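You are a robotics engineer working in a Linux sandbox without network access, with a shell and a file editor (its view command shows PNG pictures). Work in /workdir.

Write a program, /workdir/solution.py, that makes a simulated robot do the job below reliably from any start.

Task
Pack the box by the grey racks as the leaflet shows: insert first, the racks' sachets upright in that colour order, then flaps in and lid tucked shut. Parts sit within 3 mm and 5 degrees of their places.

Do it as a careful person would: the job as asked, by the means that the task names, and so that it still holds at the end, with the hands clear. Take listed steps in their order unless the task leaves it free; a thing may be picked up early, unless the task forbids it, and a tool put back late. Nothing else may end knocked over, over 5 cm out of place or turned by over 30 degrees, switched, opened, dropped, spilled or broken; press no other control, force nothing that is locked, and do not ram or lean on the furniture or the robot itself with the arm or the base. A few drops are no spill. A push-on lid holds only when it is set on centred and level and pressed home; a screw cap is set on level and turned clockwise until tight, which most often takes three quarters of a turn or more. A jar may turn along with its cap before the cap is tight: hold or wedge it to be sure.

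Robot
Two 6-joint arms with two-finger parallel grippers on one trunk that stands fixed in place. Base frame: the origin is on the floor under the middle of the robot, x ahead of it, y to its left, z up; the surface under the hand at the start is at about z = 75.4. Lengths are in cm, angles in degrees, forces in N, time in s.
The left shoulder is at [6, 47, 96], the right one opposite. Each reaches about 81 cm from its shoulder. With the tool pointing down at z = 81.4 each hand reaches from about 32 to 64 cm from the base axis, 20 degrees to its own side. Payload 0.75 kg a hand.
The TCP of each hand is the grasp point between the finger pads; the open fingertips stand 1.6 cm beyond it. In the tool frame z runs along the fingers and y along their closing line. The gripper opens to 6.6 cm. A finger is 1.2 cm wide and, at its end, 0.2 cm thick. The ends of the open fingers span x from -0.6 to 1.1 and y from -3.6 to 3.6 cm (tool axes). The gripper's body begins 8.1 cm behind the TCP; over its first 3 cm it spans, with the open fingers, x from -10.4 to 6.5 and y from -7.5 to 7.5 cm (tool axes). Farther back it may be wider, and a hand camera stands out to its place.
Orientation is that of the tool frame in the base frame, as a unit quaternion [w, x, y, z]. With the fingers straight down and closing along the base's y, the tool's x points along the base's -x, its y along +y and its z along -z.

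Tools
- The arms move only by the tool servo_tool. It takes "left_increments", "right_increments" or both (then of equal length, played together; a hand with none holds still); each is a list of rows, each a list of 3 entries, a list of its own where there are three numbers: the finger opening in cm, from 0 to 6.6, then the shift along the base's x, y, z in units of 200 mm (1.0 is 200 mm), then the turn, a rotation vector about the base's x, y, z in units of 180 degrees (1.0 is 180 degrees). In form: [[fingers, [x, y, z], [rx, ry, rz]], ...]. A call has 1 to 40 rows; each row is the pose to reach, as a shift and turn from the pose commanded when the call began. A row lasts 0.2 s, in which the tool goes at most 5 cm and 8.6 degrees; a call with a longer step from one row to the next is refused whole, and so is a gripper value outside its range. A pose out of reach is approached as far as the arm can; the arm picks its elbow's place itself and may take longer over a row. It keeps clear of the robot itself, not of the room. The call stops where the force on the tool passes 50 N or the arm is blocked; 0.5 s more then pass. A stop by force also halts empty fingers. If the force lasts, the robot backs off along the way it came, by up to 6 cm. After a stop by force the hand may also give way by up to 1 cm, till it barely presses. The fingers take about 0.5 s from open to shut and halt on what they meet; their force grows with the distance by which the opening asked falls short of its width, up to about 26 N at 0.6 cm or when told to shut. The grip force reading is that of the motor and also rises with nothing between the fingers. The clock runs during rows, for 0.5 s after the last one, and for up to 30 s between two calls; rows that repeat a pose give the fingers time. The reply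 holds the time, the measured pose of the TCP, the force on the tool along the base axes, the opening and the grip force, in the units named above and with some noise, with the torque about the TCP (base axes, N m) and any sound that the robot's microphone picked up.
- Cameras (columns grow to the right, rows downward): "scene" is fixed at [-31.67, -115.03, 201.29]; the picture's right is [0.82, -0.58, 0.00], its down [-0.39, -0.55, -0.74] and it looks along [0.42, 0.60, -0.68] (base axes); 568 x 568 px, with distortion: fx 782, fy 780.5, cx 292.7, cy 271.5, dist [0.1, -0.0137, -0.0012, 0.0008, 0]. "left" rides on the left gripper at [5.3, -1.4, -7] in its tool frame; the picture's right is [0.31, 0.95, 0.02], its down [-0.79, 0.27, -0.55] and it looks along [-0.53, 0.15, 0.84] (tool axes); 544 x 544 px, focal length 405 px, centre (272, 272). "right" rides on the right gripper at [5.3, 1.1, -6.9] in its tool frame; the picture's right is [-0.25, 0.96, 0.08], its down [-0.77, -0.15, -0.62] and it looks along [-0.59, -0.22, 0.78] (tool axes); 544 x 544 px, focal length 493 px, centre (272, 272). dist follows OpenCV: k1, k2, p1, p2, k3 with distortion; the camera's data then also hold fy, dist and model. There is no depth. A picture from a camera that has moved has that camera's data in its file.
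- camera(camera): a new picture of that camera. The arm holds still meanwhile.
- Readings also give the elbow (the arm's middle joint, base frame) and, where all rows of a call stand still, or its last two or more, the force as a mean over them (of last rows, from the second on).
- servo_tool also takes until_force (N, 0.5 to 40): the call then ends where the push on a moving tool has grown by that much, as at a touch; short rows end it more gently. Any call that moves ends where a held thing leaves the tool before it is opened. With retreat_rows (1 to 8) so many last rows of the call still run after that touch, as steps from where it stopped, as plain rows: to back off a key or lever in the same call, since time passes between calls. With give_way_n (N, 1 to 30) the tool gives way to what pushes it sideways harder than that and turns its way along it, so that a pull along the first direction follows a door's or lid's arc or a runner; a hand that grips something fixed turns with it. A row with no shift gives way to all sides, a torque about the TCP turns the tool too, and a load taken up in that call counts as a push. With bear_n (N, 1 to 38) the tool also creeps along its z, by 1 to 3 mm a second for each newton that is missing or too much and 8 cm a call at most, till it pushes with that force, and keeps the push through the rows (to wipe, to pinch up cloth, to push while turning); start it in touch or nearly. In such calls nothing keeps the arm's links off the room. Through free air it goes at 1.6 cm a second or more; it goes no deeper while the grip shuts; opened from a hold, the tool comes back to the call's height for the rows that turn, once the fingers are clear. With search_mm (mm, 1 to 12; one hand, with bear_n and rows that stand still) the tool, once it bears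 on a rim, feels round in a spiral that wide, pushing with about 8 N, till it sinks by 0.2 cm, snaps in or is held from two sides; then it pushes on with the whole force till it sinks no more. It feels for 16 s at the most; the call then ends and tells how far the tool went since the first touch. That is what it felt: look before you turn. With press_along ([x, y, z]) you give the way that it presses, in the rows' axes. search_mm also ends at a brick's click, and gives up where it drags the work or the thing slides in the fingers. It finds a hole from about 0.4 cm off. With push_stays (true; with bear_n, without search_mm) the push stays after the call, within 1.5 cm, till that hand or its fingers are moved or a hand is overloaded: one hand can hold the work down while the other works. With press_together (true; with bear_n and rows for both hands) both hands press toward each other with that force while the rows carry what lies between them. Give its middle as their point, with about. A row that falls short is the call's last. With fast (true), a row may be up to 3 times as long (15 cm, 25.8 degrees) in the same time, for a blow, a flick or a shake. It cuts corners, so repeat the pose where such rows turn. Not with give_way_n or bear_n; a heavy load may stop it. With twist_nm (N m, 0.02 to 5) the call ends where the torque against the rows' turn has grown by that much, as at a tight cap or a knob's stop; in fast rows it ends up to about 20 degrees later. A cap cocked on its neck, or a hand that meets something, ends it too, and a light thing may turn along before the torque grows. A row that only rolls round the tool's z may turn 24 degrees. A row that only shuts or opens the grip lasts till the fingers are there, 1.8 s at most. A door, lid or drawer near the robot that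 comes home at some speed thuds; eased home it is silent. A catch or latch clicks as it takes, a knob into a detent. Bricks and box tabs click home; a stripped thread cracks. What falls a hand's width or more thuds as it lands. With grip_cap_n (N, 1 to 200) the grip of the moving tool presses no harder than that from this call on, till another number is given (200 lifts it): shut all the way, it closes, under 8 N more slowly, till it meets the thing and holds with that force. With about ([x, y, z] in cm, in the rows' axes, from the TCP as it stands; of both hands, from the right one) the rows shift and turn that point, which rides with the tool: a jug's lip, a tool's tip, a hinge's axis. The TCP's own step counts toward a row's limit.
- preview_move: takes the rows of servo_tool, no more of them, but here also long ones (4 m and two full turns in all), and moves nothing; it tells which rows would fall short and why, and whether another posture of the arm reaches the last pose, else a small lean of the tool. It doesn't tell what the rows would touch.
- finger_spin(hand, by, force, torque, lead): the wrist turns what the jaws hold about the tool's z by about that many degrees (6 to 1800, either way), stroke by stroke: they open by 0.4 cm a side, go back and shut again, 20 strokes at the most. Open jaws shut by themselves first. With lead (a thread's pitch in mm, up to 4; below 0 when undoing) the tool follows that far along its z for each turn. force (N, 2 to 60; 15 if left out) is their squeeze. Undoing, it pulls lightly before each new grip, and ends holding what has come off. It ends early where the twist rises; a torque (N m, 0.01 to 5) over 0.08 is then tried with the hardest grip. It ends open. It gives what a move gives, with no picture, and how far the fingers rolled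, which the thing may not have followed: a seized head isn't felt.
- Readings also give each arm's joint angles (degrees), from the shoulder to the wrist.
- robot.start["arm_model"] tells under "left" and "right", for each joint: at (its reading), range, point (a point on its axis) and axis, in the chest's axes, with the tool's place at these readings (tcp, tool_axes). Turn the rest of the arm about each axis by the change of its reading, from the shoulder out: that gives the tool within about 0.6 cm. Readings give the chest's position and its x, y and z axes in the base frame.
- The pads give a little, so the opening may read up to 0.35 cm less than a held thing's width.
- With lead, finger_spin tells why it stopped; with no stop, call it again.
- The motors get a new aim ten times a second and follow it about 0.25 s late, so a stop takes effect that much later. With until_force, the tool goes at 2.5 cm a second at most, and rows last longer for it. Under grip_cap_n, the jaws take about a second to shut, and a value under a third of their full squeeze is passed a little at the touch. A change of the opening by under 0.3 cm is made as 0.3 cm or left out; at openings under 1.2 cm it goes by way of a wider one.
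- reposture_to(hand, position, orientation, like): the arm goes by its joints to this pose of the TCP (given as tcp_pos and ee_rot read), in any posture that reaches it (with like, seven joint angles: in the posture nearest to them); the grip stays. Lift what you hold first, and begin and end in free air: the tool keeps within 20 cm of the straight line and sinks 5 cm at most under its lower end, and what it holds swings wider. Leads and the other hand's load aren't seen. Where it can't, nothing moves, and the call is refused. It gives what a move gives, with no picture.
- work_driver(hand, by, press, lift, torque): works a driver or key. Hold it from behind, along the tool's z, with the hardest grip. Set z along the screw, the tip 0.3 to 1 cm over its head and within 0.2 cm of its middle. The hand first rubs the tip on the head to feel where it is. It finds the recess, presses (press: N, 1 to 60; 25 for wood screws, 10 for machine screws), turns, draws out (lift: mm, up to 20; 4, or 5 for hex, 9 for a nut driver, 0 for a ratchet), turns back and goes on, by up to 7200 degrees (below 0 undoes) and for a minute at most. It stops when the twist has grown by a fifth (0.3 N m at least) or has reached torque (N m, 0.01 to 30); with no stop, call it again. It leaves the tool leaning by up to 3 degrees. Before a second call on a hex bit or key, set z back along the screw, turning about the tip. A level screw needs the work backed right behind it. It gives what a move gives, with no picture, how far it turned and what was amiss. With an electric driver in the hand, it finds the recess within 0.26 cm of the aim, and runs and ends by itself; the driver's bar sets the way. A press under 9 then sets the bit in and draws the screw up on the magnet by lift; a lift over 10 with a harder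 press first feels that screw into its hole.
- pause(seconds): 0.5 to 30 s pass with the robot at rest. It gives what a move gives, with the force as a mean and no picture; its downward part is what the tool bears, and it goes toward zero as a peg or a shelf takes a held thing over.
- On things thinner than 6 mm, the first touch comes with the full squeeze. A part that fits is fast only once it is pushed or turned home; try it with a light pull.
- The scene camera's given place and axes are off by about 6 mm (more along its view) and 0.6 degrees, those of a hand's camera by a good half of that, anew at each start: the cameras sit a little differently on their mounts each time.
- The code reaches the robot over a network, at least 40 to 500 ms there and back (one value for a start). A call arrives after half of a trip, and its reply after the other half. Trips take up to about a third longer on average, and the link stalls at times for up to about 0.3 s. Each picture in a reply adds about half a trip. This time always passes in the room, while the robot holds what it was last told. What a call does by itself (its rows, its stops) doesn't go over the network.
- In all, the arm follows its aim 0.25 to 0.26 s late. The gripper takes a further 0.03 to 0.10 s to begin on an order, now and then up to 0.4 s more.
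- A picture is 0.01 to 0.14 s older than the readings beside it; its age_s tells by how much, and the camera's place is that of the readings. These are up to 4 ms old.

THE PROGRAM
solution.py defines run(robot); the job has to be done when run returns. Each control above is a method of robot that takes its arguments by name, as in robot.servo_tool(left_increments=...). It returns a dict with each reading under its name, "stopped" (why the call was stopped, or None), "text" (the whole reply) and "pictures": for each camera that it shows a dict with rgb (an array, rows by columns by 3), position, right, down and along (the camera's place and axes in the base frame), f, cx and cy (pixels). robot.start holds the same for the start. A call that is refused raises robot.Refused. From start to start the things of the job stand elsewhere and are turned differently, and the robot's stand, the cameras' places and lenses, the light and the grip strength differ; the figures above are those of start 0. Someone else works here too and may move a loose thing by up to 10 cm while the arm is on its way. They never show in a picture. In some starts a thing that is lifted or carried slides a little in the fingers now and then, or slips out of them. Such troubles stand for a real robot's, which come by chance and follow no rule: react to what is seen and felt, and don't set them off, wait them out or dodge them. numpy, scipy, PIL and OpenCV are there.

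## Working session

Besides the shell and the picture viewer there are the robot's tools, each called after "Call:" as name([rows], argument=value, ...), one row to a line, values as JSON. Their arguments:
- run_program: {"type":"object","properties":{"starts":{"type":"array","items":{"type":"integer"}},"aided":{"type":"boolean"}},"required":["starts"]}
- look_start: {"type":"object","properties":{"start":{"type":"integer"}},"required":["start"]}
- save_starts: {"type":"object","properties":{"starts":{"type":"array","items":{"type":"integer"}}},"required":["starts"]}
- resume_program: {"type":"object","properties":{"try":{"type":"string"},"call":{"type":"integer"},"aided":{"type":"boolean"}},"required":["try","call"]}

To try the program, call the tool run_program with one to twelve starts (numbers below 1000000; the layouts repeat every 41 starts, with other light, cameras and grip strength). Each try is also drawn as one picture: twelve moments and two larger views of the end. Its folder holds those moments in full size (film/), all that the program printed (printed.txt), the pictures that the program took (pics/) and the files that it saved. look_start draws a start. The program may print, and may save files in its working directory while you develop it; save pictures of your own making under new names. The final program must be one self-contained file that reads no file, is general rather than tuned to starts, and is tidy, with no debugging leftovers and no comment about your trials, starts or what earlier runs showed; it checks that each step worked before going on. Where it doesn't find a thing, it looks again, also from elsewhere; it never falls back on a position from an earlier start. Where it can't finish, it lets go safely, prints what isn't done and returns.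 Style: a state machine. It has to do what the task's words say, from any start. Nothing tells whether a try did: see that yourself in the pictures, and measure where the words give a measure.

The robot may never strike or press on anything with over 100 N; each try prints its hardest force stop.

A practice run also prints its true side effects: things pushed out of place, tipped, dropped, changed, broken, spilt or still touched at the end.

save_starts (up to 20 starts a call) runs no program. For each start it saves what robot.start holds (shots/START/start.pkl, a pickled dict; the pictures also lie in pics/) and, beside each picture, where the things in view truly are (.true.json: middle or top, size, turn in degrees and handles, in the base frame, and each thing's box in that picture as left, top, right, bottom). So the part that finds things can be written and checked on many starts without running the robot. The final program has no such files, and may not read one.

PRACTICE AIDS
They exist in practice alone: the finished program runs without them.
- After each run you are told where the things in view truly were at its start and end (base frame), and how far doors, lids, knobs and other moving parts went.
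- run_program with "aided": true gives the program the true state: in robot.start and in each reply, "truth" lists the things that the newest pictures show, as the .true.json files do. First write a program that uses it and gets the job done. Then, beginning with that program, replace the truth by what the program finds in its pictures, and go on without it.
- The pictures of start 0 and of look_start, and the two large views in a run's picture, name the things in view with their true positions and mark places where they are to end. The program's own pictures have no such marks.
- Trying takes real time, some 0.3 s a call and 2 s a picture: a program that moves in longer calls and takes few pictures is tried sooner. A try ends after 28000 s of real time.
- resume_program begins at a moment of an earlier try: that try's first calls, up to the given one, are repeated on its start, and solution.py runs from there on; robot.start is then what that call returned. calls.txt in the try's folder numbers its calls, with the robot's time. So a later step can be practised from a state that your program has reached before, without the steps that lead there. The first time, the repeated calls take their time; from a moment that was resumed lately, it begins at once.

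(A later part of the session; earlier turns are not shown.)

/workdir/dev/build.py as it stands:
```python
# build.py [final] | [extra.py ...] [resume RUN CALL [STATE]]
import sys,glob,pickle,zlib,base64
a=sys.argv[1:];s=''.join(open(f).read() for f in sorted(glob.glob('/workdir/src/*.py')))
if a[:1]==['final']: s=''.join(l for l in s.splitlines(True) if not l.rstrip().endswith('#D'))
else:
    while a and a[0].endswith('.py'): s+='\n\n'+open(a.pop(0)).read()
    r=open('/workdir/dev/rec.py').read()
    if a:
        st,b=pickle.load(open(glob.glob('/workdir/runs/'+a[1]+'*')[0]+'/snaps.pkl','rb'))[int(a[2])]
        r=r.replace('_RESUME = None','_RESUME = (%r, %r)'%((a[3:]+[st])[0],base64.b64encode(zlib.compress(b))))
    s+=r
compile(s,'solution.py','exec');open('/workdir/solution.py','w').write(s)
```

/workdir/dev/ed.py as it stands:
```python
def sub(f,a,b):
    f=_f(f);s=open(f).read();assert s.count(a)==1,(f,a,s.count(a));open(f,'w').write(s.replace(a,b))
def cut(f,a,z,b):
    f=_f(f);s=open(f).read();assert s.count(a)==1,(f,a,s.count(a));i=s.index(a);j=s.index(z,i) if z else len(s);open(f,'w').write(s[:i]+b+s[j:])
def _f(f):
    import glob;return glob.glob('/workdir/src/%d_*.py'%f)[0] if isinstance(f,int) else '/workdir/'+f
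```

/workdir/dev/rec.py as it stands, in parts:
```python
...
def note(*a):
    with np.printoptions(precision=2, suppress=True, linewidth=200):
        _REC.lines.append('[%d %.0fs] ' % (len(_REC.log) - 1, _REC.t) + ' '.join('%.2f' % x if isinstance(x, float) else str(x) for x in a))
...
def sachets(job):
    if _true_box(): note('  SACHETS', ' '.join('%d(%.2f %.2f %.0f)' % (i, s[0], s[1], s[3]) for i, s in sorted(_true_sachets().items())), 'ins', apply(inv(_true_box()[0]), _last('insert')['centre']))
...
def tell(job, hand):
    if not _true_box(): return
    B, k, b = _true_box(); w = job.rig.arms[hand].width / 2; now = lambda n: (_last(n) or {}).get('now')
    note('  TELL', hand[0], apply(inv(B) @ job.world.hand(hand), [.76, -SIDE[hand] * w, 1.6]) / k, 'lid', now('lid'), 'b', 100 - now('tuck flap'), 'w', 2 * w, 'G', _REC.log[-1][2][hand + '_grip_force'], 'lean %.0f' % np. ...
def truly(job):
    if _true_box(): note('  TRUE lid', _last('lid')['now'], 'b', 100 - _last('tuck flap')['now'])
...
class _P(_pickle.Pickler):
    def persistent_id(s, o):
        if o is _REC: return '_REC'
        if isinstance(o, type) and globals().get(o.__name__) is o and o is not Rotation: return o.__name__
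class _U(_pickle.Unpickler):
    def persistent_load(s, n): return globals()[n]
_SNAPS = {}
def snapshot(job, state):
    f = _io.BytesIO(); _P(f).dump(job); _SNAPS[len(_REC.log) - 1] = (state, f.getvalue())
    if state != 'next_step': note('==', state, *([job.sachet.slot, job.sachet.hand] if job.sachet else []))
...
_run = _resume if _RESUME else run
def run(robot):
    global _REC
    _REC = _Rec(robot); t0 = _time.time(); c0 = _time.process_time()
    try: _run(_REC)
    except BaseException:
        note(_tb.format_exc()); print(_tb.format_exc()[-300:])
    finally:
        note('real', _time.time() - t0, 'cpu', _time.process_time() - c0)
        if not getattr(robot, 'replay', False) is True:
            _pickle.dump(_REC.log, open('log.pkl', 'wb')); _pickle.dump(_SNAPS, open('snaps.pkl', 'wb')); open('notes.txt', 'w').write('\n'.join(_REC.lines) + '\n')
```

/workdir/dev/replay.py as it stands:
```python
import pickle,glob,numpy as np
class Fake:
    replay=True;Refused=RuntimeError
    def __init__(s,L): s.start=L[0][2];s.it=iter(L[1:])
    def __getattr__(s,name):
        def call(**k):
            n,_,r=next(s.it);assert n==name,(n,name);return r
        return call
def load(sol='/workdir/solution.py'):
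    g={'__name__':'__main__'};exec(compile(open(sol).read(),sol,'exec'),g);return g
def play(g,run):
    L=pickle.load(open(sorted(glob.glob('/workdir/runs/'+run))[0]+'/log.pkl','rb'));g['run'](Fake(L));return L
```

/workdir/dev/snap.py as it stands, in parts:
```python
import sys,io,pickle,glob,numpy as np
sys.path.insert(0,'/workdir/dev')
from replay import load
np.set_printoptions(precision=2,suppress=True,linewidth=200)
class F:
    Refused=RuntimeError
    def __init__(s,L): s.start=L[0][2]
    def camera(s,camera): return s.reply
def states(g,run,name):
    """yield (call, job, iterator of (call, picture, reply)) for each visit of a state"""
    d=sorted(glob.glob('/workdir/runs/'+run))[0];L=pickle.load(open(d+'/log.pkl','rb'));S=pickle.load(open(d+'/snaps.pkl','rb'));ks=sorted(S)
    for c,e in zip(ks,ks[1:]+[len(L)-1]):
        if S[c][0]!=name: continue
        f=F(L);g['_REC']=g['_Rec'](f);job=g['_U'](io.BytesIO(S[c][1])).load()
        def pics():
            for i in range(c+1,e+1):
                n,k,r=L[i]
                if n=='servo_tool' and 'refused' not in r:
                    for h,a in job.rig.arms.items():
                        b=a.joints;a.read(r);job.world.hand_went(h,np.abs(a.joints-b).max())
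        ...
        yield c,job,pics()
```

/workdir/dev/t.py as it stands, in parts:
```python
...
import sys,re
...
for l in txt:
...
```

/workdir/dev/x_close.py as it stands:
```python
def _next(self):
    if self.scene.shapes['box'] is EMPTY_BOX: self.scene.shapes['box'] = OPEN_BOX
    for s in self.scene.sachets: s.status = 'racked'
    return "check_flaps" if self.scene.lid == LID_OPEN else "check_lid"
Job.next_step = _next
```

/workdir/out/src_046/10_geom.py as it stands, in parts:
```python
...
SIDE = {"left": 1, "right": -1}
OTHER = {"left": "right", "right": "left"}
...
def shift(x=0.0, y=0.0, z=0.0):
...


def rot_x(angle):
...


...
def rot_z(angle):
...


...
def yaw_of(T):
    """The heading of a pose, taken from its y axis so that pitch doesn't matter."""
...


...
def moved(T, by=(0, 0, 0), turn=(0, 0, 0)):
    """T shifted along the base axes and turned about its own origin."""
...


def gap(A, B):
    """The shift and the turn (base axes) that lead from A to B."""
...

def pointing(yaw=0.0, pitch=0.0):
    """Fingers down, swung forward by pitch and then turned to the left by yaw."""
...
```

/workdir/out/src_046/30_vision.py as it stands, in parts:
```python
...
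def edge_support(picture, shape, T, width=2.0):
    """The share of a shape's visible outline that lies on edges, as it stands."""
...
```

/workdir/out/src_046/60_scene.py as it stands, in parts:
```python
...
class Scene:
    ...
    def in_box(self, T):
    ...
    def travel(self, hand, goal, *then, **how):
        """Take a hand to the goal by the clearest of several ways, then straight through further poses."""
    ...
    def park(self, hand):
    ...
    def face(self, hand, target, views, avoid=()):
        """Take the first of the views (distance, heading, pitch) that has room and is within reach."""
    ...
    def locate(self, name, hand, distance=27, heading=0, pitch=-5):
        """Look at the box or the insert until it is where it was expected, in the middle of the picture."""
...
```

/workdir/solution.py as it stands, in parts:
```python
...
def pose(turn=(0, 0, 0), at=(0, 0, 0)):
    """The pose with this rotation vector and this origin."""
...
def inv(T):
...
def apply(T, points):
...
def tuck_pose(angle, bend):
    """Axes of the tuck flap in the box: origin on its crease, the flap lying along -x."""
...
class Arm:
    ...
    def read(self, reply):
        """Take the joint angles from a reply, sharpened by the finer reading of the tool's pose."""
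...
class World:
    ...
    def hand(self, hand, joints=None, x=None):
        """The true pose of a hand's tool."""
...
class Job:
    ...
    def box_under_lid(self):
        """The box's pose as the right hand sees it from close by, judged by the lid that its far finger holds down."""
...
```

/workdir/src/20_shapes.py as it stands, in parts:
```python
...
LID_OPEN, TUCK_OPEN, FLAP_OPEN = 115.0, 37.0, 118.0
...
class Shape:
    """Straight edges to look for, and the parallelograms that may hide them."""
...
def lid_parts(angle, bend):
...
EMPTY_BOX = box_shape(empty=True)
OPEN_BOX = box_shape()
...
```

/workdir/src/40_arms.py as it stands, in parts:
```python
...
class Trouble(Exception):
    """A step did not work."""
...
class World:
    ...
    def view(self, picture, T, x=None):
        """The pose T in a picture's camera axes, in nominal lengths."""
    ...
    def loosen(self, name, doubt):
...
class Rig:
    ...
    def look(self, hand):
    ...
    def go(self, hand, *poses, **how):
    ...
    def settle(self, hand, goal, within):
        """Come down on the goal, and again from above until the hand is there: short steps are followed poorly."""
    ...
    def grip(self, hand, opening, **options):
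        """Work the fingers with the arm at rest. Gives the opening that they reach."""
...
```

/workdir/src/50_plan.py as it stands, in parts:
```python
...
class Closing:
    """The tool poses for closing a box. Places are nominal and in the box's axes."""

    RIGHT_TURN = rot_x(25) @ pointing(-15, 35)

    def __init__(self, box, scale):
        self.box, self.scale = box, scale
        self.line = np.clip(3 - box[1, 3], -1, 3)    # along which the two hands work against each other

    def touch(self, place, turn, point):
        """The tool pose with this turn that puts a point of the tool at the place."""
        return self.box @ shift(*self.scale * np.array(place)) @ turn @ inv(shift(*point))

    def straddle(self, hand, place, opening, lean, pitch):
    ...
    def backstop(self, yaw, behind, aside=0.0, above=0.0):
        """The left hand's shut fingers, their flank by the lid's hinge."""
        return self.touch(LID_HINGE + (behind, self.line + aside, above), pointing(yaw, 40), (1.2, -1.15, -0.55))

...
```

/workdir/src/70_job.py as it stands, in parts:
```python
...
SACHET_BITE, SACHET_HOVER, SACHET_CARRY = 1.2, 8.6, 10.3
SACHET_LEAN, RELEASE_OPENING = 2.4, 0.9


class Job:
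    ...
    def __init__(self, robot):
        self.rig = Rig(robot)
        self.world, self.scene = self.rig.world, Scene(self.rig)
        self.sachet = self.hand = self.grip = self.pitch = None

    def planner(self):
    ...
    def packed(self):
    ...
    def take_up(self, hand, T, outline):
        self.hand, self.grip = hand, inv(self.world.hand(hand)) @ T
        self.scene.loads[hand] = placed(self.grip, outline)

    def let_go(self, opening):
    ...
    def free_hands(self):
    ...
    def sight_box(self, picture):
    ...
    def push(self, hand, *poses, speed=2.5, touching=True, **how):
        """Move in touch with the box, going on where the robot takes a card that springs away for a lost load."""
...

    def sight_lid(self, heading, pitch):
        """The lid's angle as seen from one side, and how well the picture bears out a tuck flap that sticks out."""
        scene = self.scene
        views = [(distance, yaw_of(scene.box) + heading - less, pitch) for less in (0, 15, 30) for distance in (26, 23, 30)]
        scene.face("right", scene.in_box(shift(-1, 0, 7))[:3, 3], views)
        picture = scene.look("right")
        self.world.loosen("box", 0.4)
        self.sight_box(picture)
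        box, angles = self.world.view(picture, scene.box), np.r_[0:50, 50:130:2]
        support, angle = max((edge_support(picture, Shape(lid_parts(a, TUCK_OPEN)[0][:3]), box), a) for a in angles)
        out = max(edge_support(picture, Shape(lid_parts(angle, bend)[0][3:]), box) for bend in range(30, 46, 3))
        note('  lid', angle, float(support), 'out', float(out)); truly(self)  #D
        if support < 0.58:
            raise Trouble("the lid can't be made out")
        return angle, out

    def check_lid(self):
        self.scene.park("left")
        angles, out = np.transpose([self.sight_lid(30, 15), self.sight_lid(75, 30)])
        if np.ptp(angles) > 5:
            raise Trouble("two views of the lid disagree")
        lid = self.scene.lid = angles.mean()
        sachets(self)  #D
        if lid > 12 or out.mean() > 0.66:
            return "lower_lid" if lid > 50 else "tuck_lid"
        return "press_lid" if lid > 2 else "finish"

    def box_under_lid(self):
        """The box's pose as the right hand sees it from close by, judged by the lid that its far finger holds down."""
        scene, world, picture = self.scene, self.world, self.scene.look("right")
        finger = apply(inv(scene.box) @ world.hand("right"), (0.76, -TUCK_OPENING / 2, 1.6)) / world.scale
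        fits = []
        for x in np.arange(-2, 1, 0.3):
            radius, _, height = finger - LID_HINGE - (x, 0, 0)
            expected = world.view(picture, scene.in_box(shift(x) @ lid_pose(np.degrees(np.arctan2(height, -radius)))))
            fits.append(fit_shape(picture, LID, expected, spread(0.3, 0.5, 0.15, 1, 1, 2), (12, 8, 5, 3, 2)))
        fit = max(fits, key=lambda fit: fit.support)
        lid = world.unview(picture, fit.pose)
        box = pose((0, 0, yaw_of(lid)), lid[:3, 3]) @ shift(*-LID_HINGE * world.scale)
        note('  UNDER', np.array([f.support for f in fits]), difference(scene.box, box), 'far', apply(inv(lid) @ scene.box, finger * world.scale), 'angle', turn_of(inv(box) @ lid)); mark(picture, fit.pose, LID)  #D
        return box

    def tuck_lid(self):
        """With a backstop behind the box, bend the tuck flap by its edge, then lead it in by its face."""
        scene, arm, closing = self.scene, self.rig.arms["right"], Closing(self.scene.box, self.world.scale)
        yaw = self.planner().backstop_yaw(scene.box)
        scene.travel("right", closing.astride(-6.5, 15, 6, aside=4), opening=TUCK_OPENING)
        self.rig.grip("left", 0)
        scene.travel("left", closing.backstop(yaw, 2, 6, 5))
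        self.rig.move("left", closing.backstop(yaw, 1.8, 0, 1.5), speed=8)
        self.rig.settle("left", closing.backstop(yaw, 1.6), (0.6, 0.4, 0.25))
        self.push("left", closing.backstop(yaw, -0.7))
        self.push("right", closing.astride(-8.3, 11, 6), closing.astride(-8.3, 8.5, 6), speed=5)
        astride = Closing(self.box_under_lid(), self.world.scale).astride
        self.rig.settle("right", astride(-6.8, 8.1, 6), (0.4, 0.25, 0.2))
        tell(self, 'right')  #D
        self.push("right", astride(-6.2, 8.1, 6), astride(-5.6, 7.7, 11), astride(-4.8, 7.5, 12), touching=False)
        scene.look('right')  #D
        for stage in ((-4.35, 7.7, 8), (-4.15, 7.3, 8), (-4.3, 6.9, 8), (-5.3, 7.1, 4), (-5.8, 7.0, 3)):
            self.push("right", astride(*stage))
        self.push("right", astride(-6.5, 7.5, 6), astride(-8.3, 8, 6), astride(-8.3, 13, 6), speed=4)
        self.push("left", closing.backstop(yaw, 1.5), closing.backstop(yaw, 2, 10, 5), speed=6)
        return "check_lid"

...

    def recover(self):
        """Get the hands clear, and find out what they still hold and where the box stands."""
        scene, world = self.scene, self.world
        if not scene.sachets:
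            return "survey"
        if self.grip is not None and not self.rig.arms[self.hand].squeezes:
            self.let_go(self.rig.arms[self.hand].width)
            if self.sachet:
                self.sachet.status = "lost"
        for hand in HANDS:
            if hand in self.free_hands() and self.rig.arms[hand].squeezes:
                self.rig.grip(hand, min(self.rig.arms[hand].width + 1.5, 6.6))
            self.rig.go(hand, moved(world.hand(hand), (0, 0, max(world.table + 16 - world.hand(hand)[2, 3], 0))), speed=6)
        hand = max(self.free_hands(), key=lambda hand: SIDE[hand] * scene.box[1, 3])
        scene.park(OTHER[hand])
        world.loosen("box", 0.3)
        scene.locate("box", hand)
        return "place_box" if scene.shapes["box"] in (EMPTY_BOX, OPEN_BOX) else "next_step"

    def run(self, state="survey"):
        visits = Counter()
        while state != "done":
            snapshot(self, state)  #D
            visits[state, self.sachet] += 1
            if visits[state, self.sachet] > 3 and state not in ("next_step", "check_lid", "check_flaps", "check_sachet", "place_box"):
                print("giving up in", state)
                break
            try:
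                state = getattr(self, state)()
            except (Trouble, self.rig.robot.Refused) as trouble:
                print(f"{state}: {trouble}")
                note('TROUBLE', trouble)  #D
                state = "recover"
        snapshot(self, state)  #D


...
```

View /workdir/out/m.png

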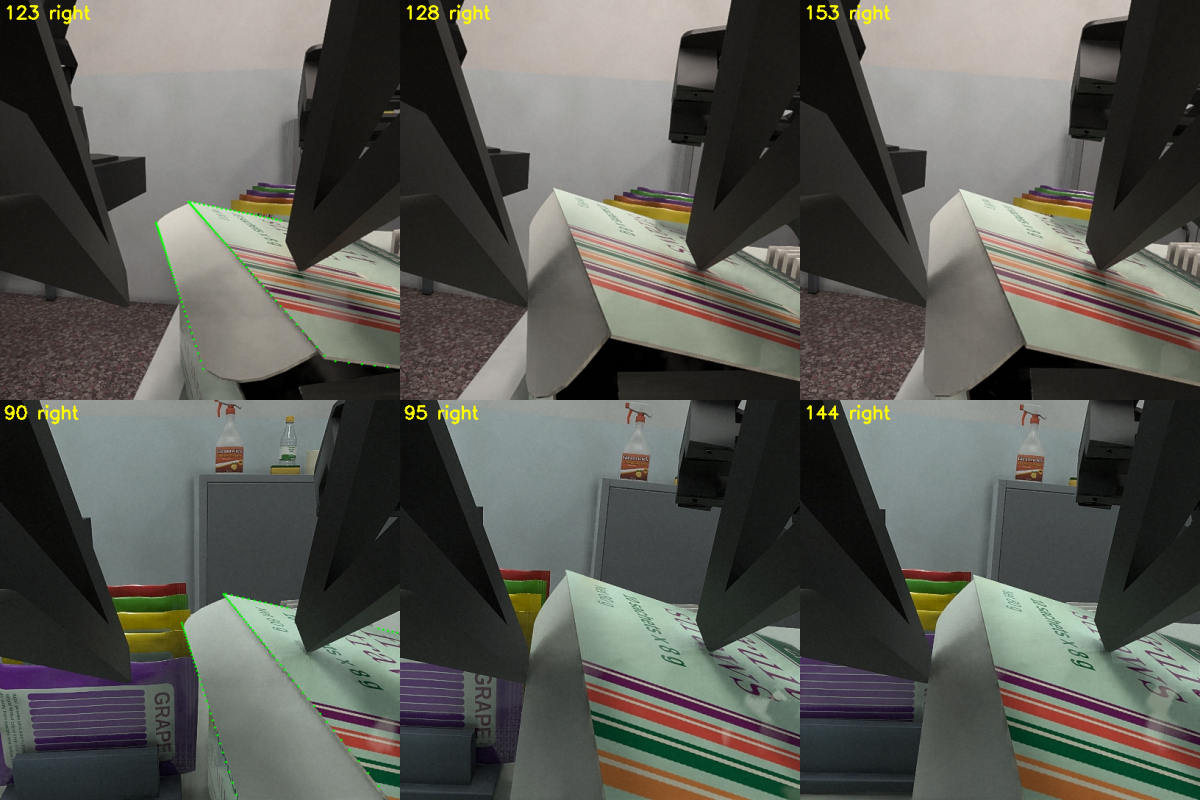

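```bash
cd /workdir && for r in runs/051*; do cp solution.py $r/; done; cat > dev/an21.py <<'E'
from snap import *
import re
g=load();globals().update({k:v for k,v in g.items() if not k.startswith('__')})
for s in (41,45,46,49,53,75,80):
  d=f'/workdir/runs/051_start{s}';L=pickle.load(open(d+'/log.pkl','rb'))
  for n,(c,job,pics) in enumerate(states(g,f'051_start{s}','tuck_lid')):
    if n>1: break
    i,p,r=next(pics);sc,w=job.scene,job.world;box=job.box_under_lid();k=w.scale;out=[]
    l0=apply(inv(box)@w.hand('left'),(1.2,-1.15,-0.55));h0=None
    j=i+1
    while L[j+2][0]!='camera': j+=1
    for j in (j,j+1,j+3,j+4,j+5):
        r=L[j][2]
        for a in job.rig.arms.values(): a.read(r)
        T={t['name']:t for t in r['truth']};b=T['variety box'];kk=b['size'][0]/14;La=T['variety box lid']['now'];bb=100-T['variety box tuck flap']['now']
        if h0 is None: B=pose((0,0,b['yaw']+90),b['centre'])
        h=apply(inv(B),T['variety box lid']['centre'])[0]+5.08*kk*np.cos(np.radians(La+b['tilt']));h0=h if h0 is None else h0
        l=apply(inv(box)@w.hand('left'),(1.2,-1.15,-0.55))-l0
        tip=apply(inv(box)@w.hand('right'),(.76,job.rig.arms['right'].width/2,1.6))/k
        E=apply(tuck_pose(La,bb),[-1.93,0,0])
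        out.append('y%.2f l%.2f,%.2f x%.2f E%.2f,%.1f'%(h-h0,l[0],l[2],tip[0],E[0],E[2]-tip[2]))
    print(s,' | '.join(out[1:]))
E
cd dev && python3 an21.py
```

```text
41 y0.22 l0.15,0.06 x-5.03 E-5.23,0.0 | y0.27 l0.19,0.07 x-4.46 E-4.72,-0.4 | y0.23 l0.20,0.07 x-4.45 E-4.72,-0.7 | y0.35 l0.24,0.09 x-4.43 E-4.75,-0.8
45 y0.34 l0.21,0.22 x-5.17 E-5.52,-0.3 | y0.43 l0.24,0.29 x-4.45 E-4.90,-0.4 | y0.49 l0.26,0.31 x-4.25 E-4.71,-0.7 | y0.51 l0.28,0.31 x-4.23 E-4.71,-0.8
46 y0.29 l0.23,0.01 x-5.07 E-5.44,0.3 | y0.18 l0.17,0.02 x-4.39 E-4.63,0.3 | y0.25 l0.23,0.02 x-4.15 E-4.41,0.0 | y0.26 l0.25,0.02 x-4.24 E-4.45,-0.4
46 y0.32 l0.25,0.00 x-5.02 E-5.44,0.3 | y0.35 l0.25,0.01 x-4.45 E-4.85,0.3 | y0.27 l0.25,0.01 x-4.11 E-4.46,0.2 | y0.26 l0.19,0.01 x-4.27 E-4.49,-0.2
49 y0.36 l0.31,0.03 x-5.29 E-5.65,0.1 | y0.46 l0.32,0.05 x-4.33 E-4.71,-0.3 | y0.51 l0.32,0.06 x-4.31 E-4.69,-0.5 | y0.63 l0.44,0.06 x-4.14 E-4.66,-0.4
53 y0.45 l0.32,-0.01 x-5.24 E-5.70,-0.1 | y0.90 l0.66,-0.02 x-4.77 E-5.70,-0.6 | y1.03 l0.80,-0.04 x-4.62 E-5.75,-0.9 | y1.08 l0.91,-0.04 x-4.61 E-5.81,-1.1
53 y0.57 l0.44,0.03 x-5.36 E-5.99,-0.1 | y1.08 l0.85,0.01 x-4.88 E-6.03,-0.8 | y1.35 l1.10,-0.02 x-4.72 E-6.15,-1.2 | y1.38 l1.12,-0.02 x-4.73 E-6.21,-1.3
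75 y0.29 l0.28,0.00 x-5.28 E-5.66,0.2 | y0.67 l0.62,-0.01 x-4.91 E-5.73,-0.4 | y0.92 l0.88,-0.03 x-4.73 E-5.83,-0.8 | y0.97 l0.93,-0.02 x-4.73 E-5.87,-0.9
75 y0.09 l0.04,0.01 x-5.24 E-5.34,0.1 | y0.55 l0.44,0.01 x-4.76 E-5.33,-0.3 | y0.68 l0.62,0.01 x-4.55 E-5.32,-0.5 | y0.69 l0.55,0.02 x-4.44 E-5.21,-0.5
80 y0.52 l0.42,0.01 x-4.95 E-5.40,0.0 | y0.60 l0.47,0.02 x-4.47 E-5.01,-0.3 | y0.66 l0.48,0.03 x-4.21 E-4.71,-0.5 | y0.56 l0.47,0.04 x-4.30 E-4.76,-0.7
```

```bash
cd /workdir && python3 - <<'E'
exec(open('dev/ed.py').read())
sub(50,'''    RIGHT_TURN = rot_x(25) @ pointing(-15, 35)
''','''    RIGHT_TURN = rot_x(25) @ pointing(-15, 35)
    FLANK = (1.2, -1.15, -0.55)
''')
sub(50,'pointing(yaw, 40), (1.2, -1.15, -0.55))','pointing(yaw, 40), self.FLANK)')
cut(70,'        astride = Closing(self.box_under_lid()','        self.push("right", astride(-6.5, 7.5, 6)','''        box, stop = self.box_under_lid(), world.hand("left")

        def astride(*place):
            """The box goes along with the backstop, which gives way a little more than its arm's readings tell."""
            given = apply(inv(box) @ world.hand("left"), closing.FLANK) - apply(inv(box) @ stop, closing.FLANK)
            return Closing(box @ shift(1.25 * given[0]), world.scale).astride(*place)

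        self.rig.settle("right", astride(-6.8, 8.1, 6), (0.4, 0.25, 0.2))
        tell(self, 'right')  #D
        self.push("right", astride(-6.2, 8.1, 6), astride(-5.6, 7.9, 11), astride(-5, 7.8, 12), touching=False)
        self.push("left", stop)
        for place in ((-4.6, 7.8, 12), (-4.75, 7.5, 7.5), (-4.8, 6.8, 7)):
            for _ in range(4):
                self.push("right", astride(*place), touching=False)
                ahead, _, above = apply(rot_z(-yaw_of(box)), gap(astride(*place), world.hand("right"))[0])
                if abs(ahead) < 0.13 and abs(above) < 0.3:
                    break
        self.push("right", astride(-5.4, 6.9, 3))
''')
sub(70,'''        scene, arm, closing = self.scene, self.rig.arms["right"], Closing(self.scene.box, self.world.scale)
        yaw =''','''        scene, world, closing = self.scene, self.world, Closing(self.scene.box, self.world.scale)
        yaw =''')
E
grep -E "  lid|TRUE|TROUBLE|measure|search" runs/051_start45/notes.txt | awk -F'[[ ]' '$2>75&&$2<97' | cut -c1-120; grep -E "  lid|TRUE|TROUBLE|search" runs/051_start74/notes.txt | awk -F'[[ ]' '$2>83' | cut -c1-100|head -20; grep -h -A1 "  lid" runs/051_start{41,46,49,80}/notes.txt | cut -d']' -f2 | paste - - - | cut -c1-80
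python3 dev/build.py dev/x_close.py resume 051_start53 115
```

```text
[84 184s]   measure box right 0.84 166 [ 0.18  0.16  0.09  0.56 -0.11 -0.66] -> [47.21  3.29  9.34] z 74.50 k 0.972
[84 184s]   lid 43 0.75 out 0.60
[84 184s]   TRUE lid 30.90 b 35.50
[86 186s]   measure box right 0.90 151 [-0.09 -0.05  0.02 -0.27  0.1  -0.38] -> [47.14  3.27  9.01] z 74.59 k 0.971
[86 186s]   lid 31 0.73 out 0.80
[86 186s]   TRUE lid 30.90 b 35.50
[86 186s] TROUBLE two views of the lid disagree
[91 196s]   measure box left 0.84 93 [ 0.18  0.21  0.07  0.02 -0.1  -0.05] -> [47.27  3.47  8.92] z 74.58 k 0.971
[94 202s]   measure box right 0.85 158 [ 0.37 -0.03 -0.16  0.3   0.24  0.23] -> [47.71  3.5   9.2 ] z 74.49 k 0.972
[94 202s]   lid 30 0.71 out 0.79
[94 202s]   TRUE lid 30.90 b 35.50
[96 205s]   measure box right 0.90 151 [-0.57 -0.14  0.03 -0.31  0.05 -0.22] -> [47.21  3.33  8.96] z 74.57 k 0.971
[96 205s]   lid 31 0.72 out 0.79
[96 205s]   TRUE lid 30.90 b 35.50
[86 193s]   search box 0.80
[86 193s] TROUBLE the box has moved
[94 211s]   lid 60 0.62 out 0.79
[94 211s]   TRUE lid 61.70 b 39.80
[96 214s]   lid 62 0.55 out 0.77
[96 214s]   TRUE lid 61.70 b 39.80
[96 214s] TROUBLE the lid can't be made out
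[104 232s]   lid 60 0.70 out 0.79
[104 232s]   TRUE lid 61.70 b 39.80
[106 235s]   lid 62 0.51 out 0.79
[106 235s]   TRUE lid 61.70 b 39.80
[106 235s] TROUBLE the lid can't be made out
[114 253s]   lid 60 0.69 out 0.79
[114 253s]   TRUE lid 61.70 b 39.80
[116 256s]   lid 64 0.52 out 0.72
[116 256s]   TRUE lid 61.70 b 39.80
[116 256s] TROUBLE the lid can't be made out
   lid 26 0.72 out 0.79	   TRUE lid 26.00 b 35.40	--
   lid 26 0.72 out 0.77	   TRUE lid 26.00 b 35.40	--
   lid 2 0.76 out 0.51	   TRUE lid 3.00 b 92.60	--
   lid 3 0.78 out 0.23	   TRUE lid 3.00 b 92.60	--
   lid 0 0.74 out 0.56	   TRUE lid -0.00 b 90.00	--
   lid 0 0.79 out 0.26	   TRUE lid -0.00 b 90.00	--
   lid 30 0.74 out 0.78	   TRUE lid 30.60 b 39.20	--
   lid 30 0.74 out 0.77	   TRUE lid 30.60 b 39.20	--
   lid 30 0.75 out 0.77	   TRUE lid 29.90 b 38.60	--
   lid 29 0.72 out 0.73	   TRUE lid 29.90 b 38.60	--
   lid 7 0.74 out 0.46	   TRUE lid 7.90 b 95.10	--
   lid 7 0.75 out 0.32	   TRUE lid 7.90 b 95.10	--
   lid 0 0.74 out 0.55	   TRUE lid -0.00 b 90.00	--
   lid 0 0.77 out 0.32	   TRUE lid -0.00 b 90.00	--
   lid 26 0.67 out 0.79	   TRUE lid 26.00 b 38.00	--
   lid 28 0.59 out 0.50	   TRUE lid 26.00 b 38.00	--
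   lid 0 0.71 out 0.56	   TRUE lid 0.30 b 90.30	--
   lid 0 0.76 out 0.26	   TRUE lid 0.30 b 90.30	--
   lid 20 0.73 out 0.79	   TRUE lid 20.60 b 39.20	--
   lid 20 0.71 out 0.77	   TRUE lid 20.60 b 39.20	--
   lid 5 0.75 out 0.49	   TRUE lid 6.50 b 94.60	--
   lid 6 0.77 out 0.38	   TRUE lid 6.50 b 94.60	--
   lid 0 0.76 out 0.53	   TRUE lid -0.00 b 90.10	--
   lid 0 0.77 out 0.28	   TRUE lid -0.00 b 90.10	
```

Call:
resume_program(try="051_start53", call=115, aided=true)

```text
start 53: the program ran to its end; ended at 305 s after 36 calls; force stops 0; side effects: none; picture: runs/052_start53/film.png
truly, at the start (base frame, cm): variety box middle [50.3, 9.6, 78.5], turned -97.0 degrees; slotted insert middle [55.7, 30.1, 76.6], turned -70.0 degrees; orange sachet middle [40.4, 30.7, 78.9]; orange sachet middle [44.3, -12.6, 78.9]; lemon sachet middle [43.6, -3.3, 78.9]; lemon sachet middle [39.9, 27.7, 78.9]; apple sachet middle [41.6, 36.5, 78.9]; apple sachet middle [45.8, -0.7, 78.9]; berry sachet middle [45.2, -6.6, 78.9]; berry sachet middle [44.4, -9.6, 78.9]; grape sachet middle [42.2, 39.4, 78.9]; grape sachet middle [41.0, 33.6, 78.9]; sachet rack middle [45.2, -6.6, 76.7], turned -99.0 degrees; variety box right dust flap middle [49.7, 2.4, 82.7], turned to 118.0 degrees (shut 0.0, open 150.0); leaflet middle [59.5, -18.7, 89.0], turned -89.0 degrees; variety box left dust flap middle [51.4, 16.8, 82.7], turned to 118.0 degrees (shut 0.0, open 150.0)
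truly, at the end (base frame, cm): variety box middle [40.9, 9.2, 78.5], turned -70.0 degrees; slotted insert middle [55.7, 30.1, 76.6], turned -70.0 degrees; orange sachet middle [40.4, 30.7, 78.9]; orange sachet middle [44.3, -12.6, 78.9]; lemon sachet middle [43.6, -3.3, 78.9]; lemon sachet middle [39.9, 27.7, 78.9]; apple sachet middle [41.6, 36.5, 78.9]; apple sachet middle [45.8, -0.7, 78.9]; berry sachet middle [45.2, -6.6, 78.9]; berry sachet middle [44.4, -9.6, 78.9]; grape sachet middle [42.2, 39.4, 78.9]; grape sachet middle [41.0, 33.6, 78.9]; sachet rack middle [41.0, 33.6, 76.7], turned -101.0 degrees; variety box tuck flap middle [36.4, 7.6, 80.8], turned to 10.0 degrees (shut 10.0, open 80.0); variety box right dust flap middle [43.0, 4.1, 81.6], turned to 0.9 degrees (shut 0.0, open 150.0); sachet rack middle [45.2, -6.6, 76.7], turned -99.0 degrees
truly, parts that move: variety box right dust flap turns from 0 (shut) to 150 (open) degrees: 118 at the start, -0 to 118 on the way, 0.9 at the end; variety box left dust flap turns from 0 (shut) to 150 (open) degrees: 118 at the start, -0 to 118 on the way, 0.9 at the end; variety box tuck flap turns from 10 (shut) to 80 (open) degrees: 62 at the start, -4.8 to 75.5 on the way, 10 at the end; variety box lid turns from 0 (shut) to 115 (open) degrees: 115 at the start, -0 to 115.2 on the way, -0 at the end
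The box is packed and shut.
```

```bash
cd /workdir && python3 dev/t.py 052_start53 tuck_lid 1 2
```

```text
052_start53 [0 0s] == tuck_lid
6l 6.2 -3.4 5.2 L28 b39 w0.0 G0.0 l0 B 0.0 0.0 0  
7r -7.4 -2.9 8.3 L16 b39 w4.5 G0.1 l6 B 0.0 0.0 0  
11r -6.5 -2.3 7.7 L13 b39 w4.5 G0.3 l6 B 0.0 0.0 0  
12r -5.3 -2.4 7.3 L16 b75 w4.5 G0.6 l12 B 0.2 0.3 -2  
13l 6.2 -3.3 5.2 L17 b82 w0.0 G0.1 l0 B 0.0 0.2 -2  
14r -4.7 -2.5 7.3 L17 b95 w4.6 G0.9 l12 B -0.1 0.0 0  
15r -4.3 -2.4 7.4 L18 b105 w4.6 G1.3 l12 B -0.1 0.0 0  
16r -4.5 -2.3 7.6 L19 b100 w4.6 G2.2 l8 B 0.0 0.0 0  
17r -4.6 -2.4 7.0 L12 b101 w4.6 G1.9 l7 B -0.1 0.0 0  
18r -4.6 -2.4 6.6 L8 b99 w4.6 G2.6 l7 B -0.1 0.0 0  
19r -4.8 -2.4 6.8 L6 b95 w4.7 G2.7 l4 B -0.2 -0.2 0  
20r -7.5 -2.1 12.4 L6 b94 w4.5 G0.0 l6 B -0.3 -0.6 0  
21l 9.3 6.9 10.4 L6 b94 w0.0 G0.0 l-0 B -0.3 -0.6 0  
```

```bash
cd /workdir && python3 - <<'E'
exec(open('dev/ed.py').read())
cut(70,'    def sight_lid(self, heading, pitch):','    def box_under_lid','''    def sight_lid(self, heading, pitch):
        """For each of LID_ANGLES, how well one view bears out the lid, and a tuck flap that sticks out from it."""
        scene = self.scene
        views = [(distance, yaw_of(scene.box) + heading - less, pitch) for less in (0, 15, 30) for distance in (26, 23, 30)]
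        scene.face("right", scene.in_box(shift(-1, 0, 7))[:3, 3], views)
        picture = scene.look("right")
        self.world.loosen("box", 0.4)
        self.sight_box(picture)
        box = self.world.view(picture, scene.box)
        return [(edge_support(picture, Shape(lid_parts(angle, TUCK_OPEN)[0][:3]), box),
                 max(edge_support(picture, Shape(lid_parts(angle, bend)[0][3:]), box) for bend in range(31, 44, 3)))
                for angle in LID_ANGLES]

    def check_lid(self):
        self.scene.park("left")
        support, out = np.mean([self.sight_lid(30, 15), self.sight_lid(75, 30)], axis=0).T
        best = np.argmax(support + 0.5 * np.maximum(out, 0.55))
        note('  lid', LID_ANGLES[best], float(support[best]), 'out', float(out[best])); truly(self); sachets(self)  #D
        if support[best] < 0.55:
            raise Trouble("the lid can't be made out")
        lid = self.scene.lid = LID_ANGLES[best]
        if lid > 12 or out[best] > 0.62:
            return "lower_lid" if lid > 50 else "tuck_lid"
        return "press_lid" if lid > 1 or not self.visits["press_lid", None] else "finish"

''')
sub(70,'SACHET_LEAN, RELEASE_OPENING = 2.4, 0.9\n','SACHET_LEAN, RELEASE_OPENING = 2.4, 0.9\nLID_ANGLES = np.r_[0:50, 50:130:2]\n')
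sub(70,'''        self.sachet = self.hand = self.grip = self.pitch = None
''','''        self.sachet = self.hand = self.grip = self.pitch = self.taken_at = None
        self.visits = Counter()
''')
sub(70,'''        self.hand, self.grip = hand, inv(self.world.hand(hand)) @ T
''','''        self.hand, self.taken_at = hand, self.world.hand(hand)
        self.grip = inv(self.taken_at) @ T
''')
cut(70,'    def run(self, state="survey"):','def run(robot):','''    def put_back(self):
        if self.grip is not None:
            self.scene.travel(self.hand, moved(self.taken_at, (0, 0, 8)), speed=10)
            self.rig.go(self.hand, moved(self.taken_at, (0, 0, 0.3)), speed=4)
            self.let_go(min(self.rig.arms[self.hand].width + 0.7, 6.6))

    def give_up(self):
        scene = self.scene
        for step in (self.put_back, self.raise_hands):
            try:
                step()
            except (Trouble, self.rig.robot.Refused) as trouble:
                print(f"{step.__name__}: {trouble}")
        undone = ["the insert isn't in the box"] * (scene.insert_in_box is None)
        undone += [f"{10 - len(self.packed())} of 10 sachets aren't packed"] * (len(self.packed()) < 10)
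        print("Not done:", "; ".join(undone + ["the lid isn't tucked shut"]) + ".")
        return "done"

    def run(self, state="survey"):
        while state != "done":
            snapshot(self, state)  #D
            self.visits[state, self.sachet] += 1
            if state != "next_step" and self.visits[state, self.sachet] > (10 if state.startswith("check") else 6):
                state = "give_up"
            try:
                state = getattr(self, state)()
            except (Trouble, self.rig.robot.Refused) as trouble:
                print(f"{state}: {trouble}")
                note('TROUBLE', trouble)  #D
                state = "recover"
        snapshot(self, state)  #D


''')
cut(70,'    def recover(self):','    def put_back','''    def raise_hands(self):
        for hand, arm in self.rig.arms.items():
            if hand in self.free_hands() and arm.squeezes:
                self.rig.grip(hand, min(arm.width + 1.5, 6.6))
            here = self.world.hand(hand)
            self.rig.go(hand, moved(here, (0, 0, max(self.world.table + 16 - here[2, 3], 0))), speed=6)

    def recover(self):
        """Get the hands clear, and find out what they still hold and where the box stands."""
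        scene = self.scene
        if not scene.sachets:
            return "survey"
        if self.grip is not None and not self.rig.arms[self.hand].squeezes:
            self.let_go(self.rig.arms[self.hand].width)
            if self.sachet:
                self.sachet.status = "lost"
        self.raise_hands()
        hand = max(self.free_hands(), key=lambda hand: SIDE[hand] * scene.box[1, 3])
        scene.park(OTHER[hand])
        self.world.loosen("box", 0.3)
        scene.locate("box", hand)
        return "place_box" if scene.shapes["box"] in (EMPTY_BOX, OPEN_BOX) else "next_step"

''')
sub('dev/rec.py',"        if o is _REC: return '_REC'\n","        if o is _REC: return '_REC'\n        for n in ('EMPTY_BOX', 'OPEN_BOX', 'BOX_AND_LID', 'BOX_BODY', 'INSERT'):\n            if o is globals()[n]: return n\n")
E
python3 dev/build.py; cp -r src out/src_053
```

```text
(no output)
```

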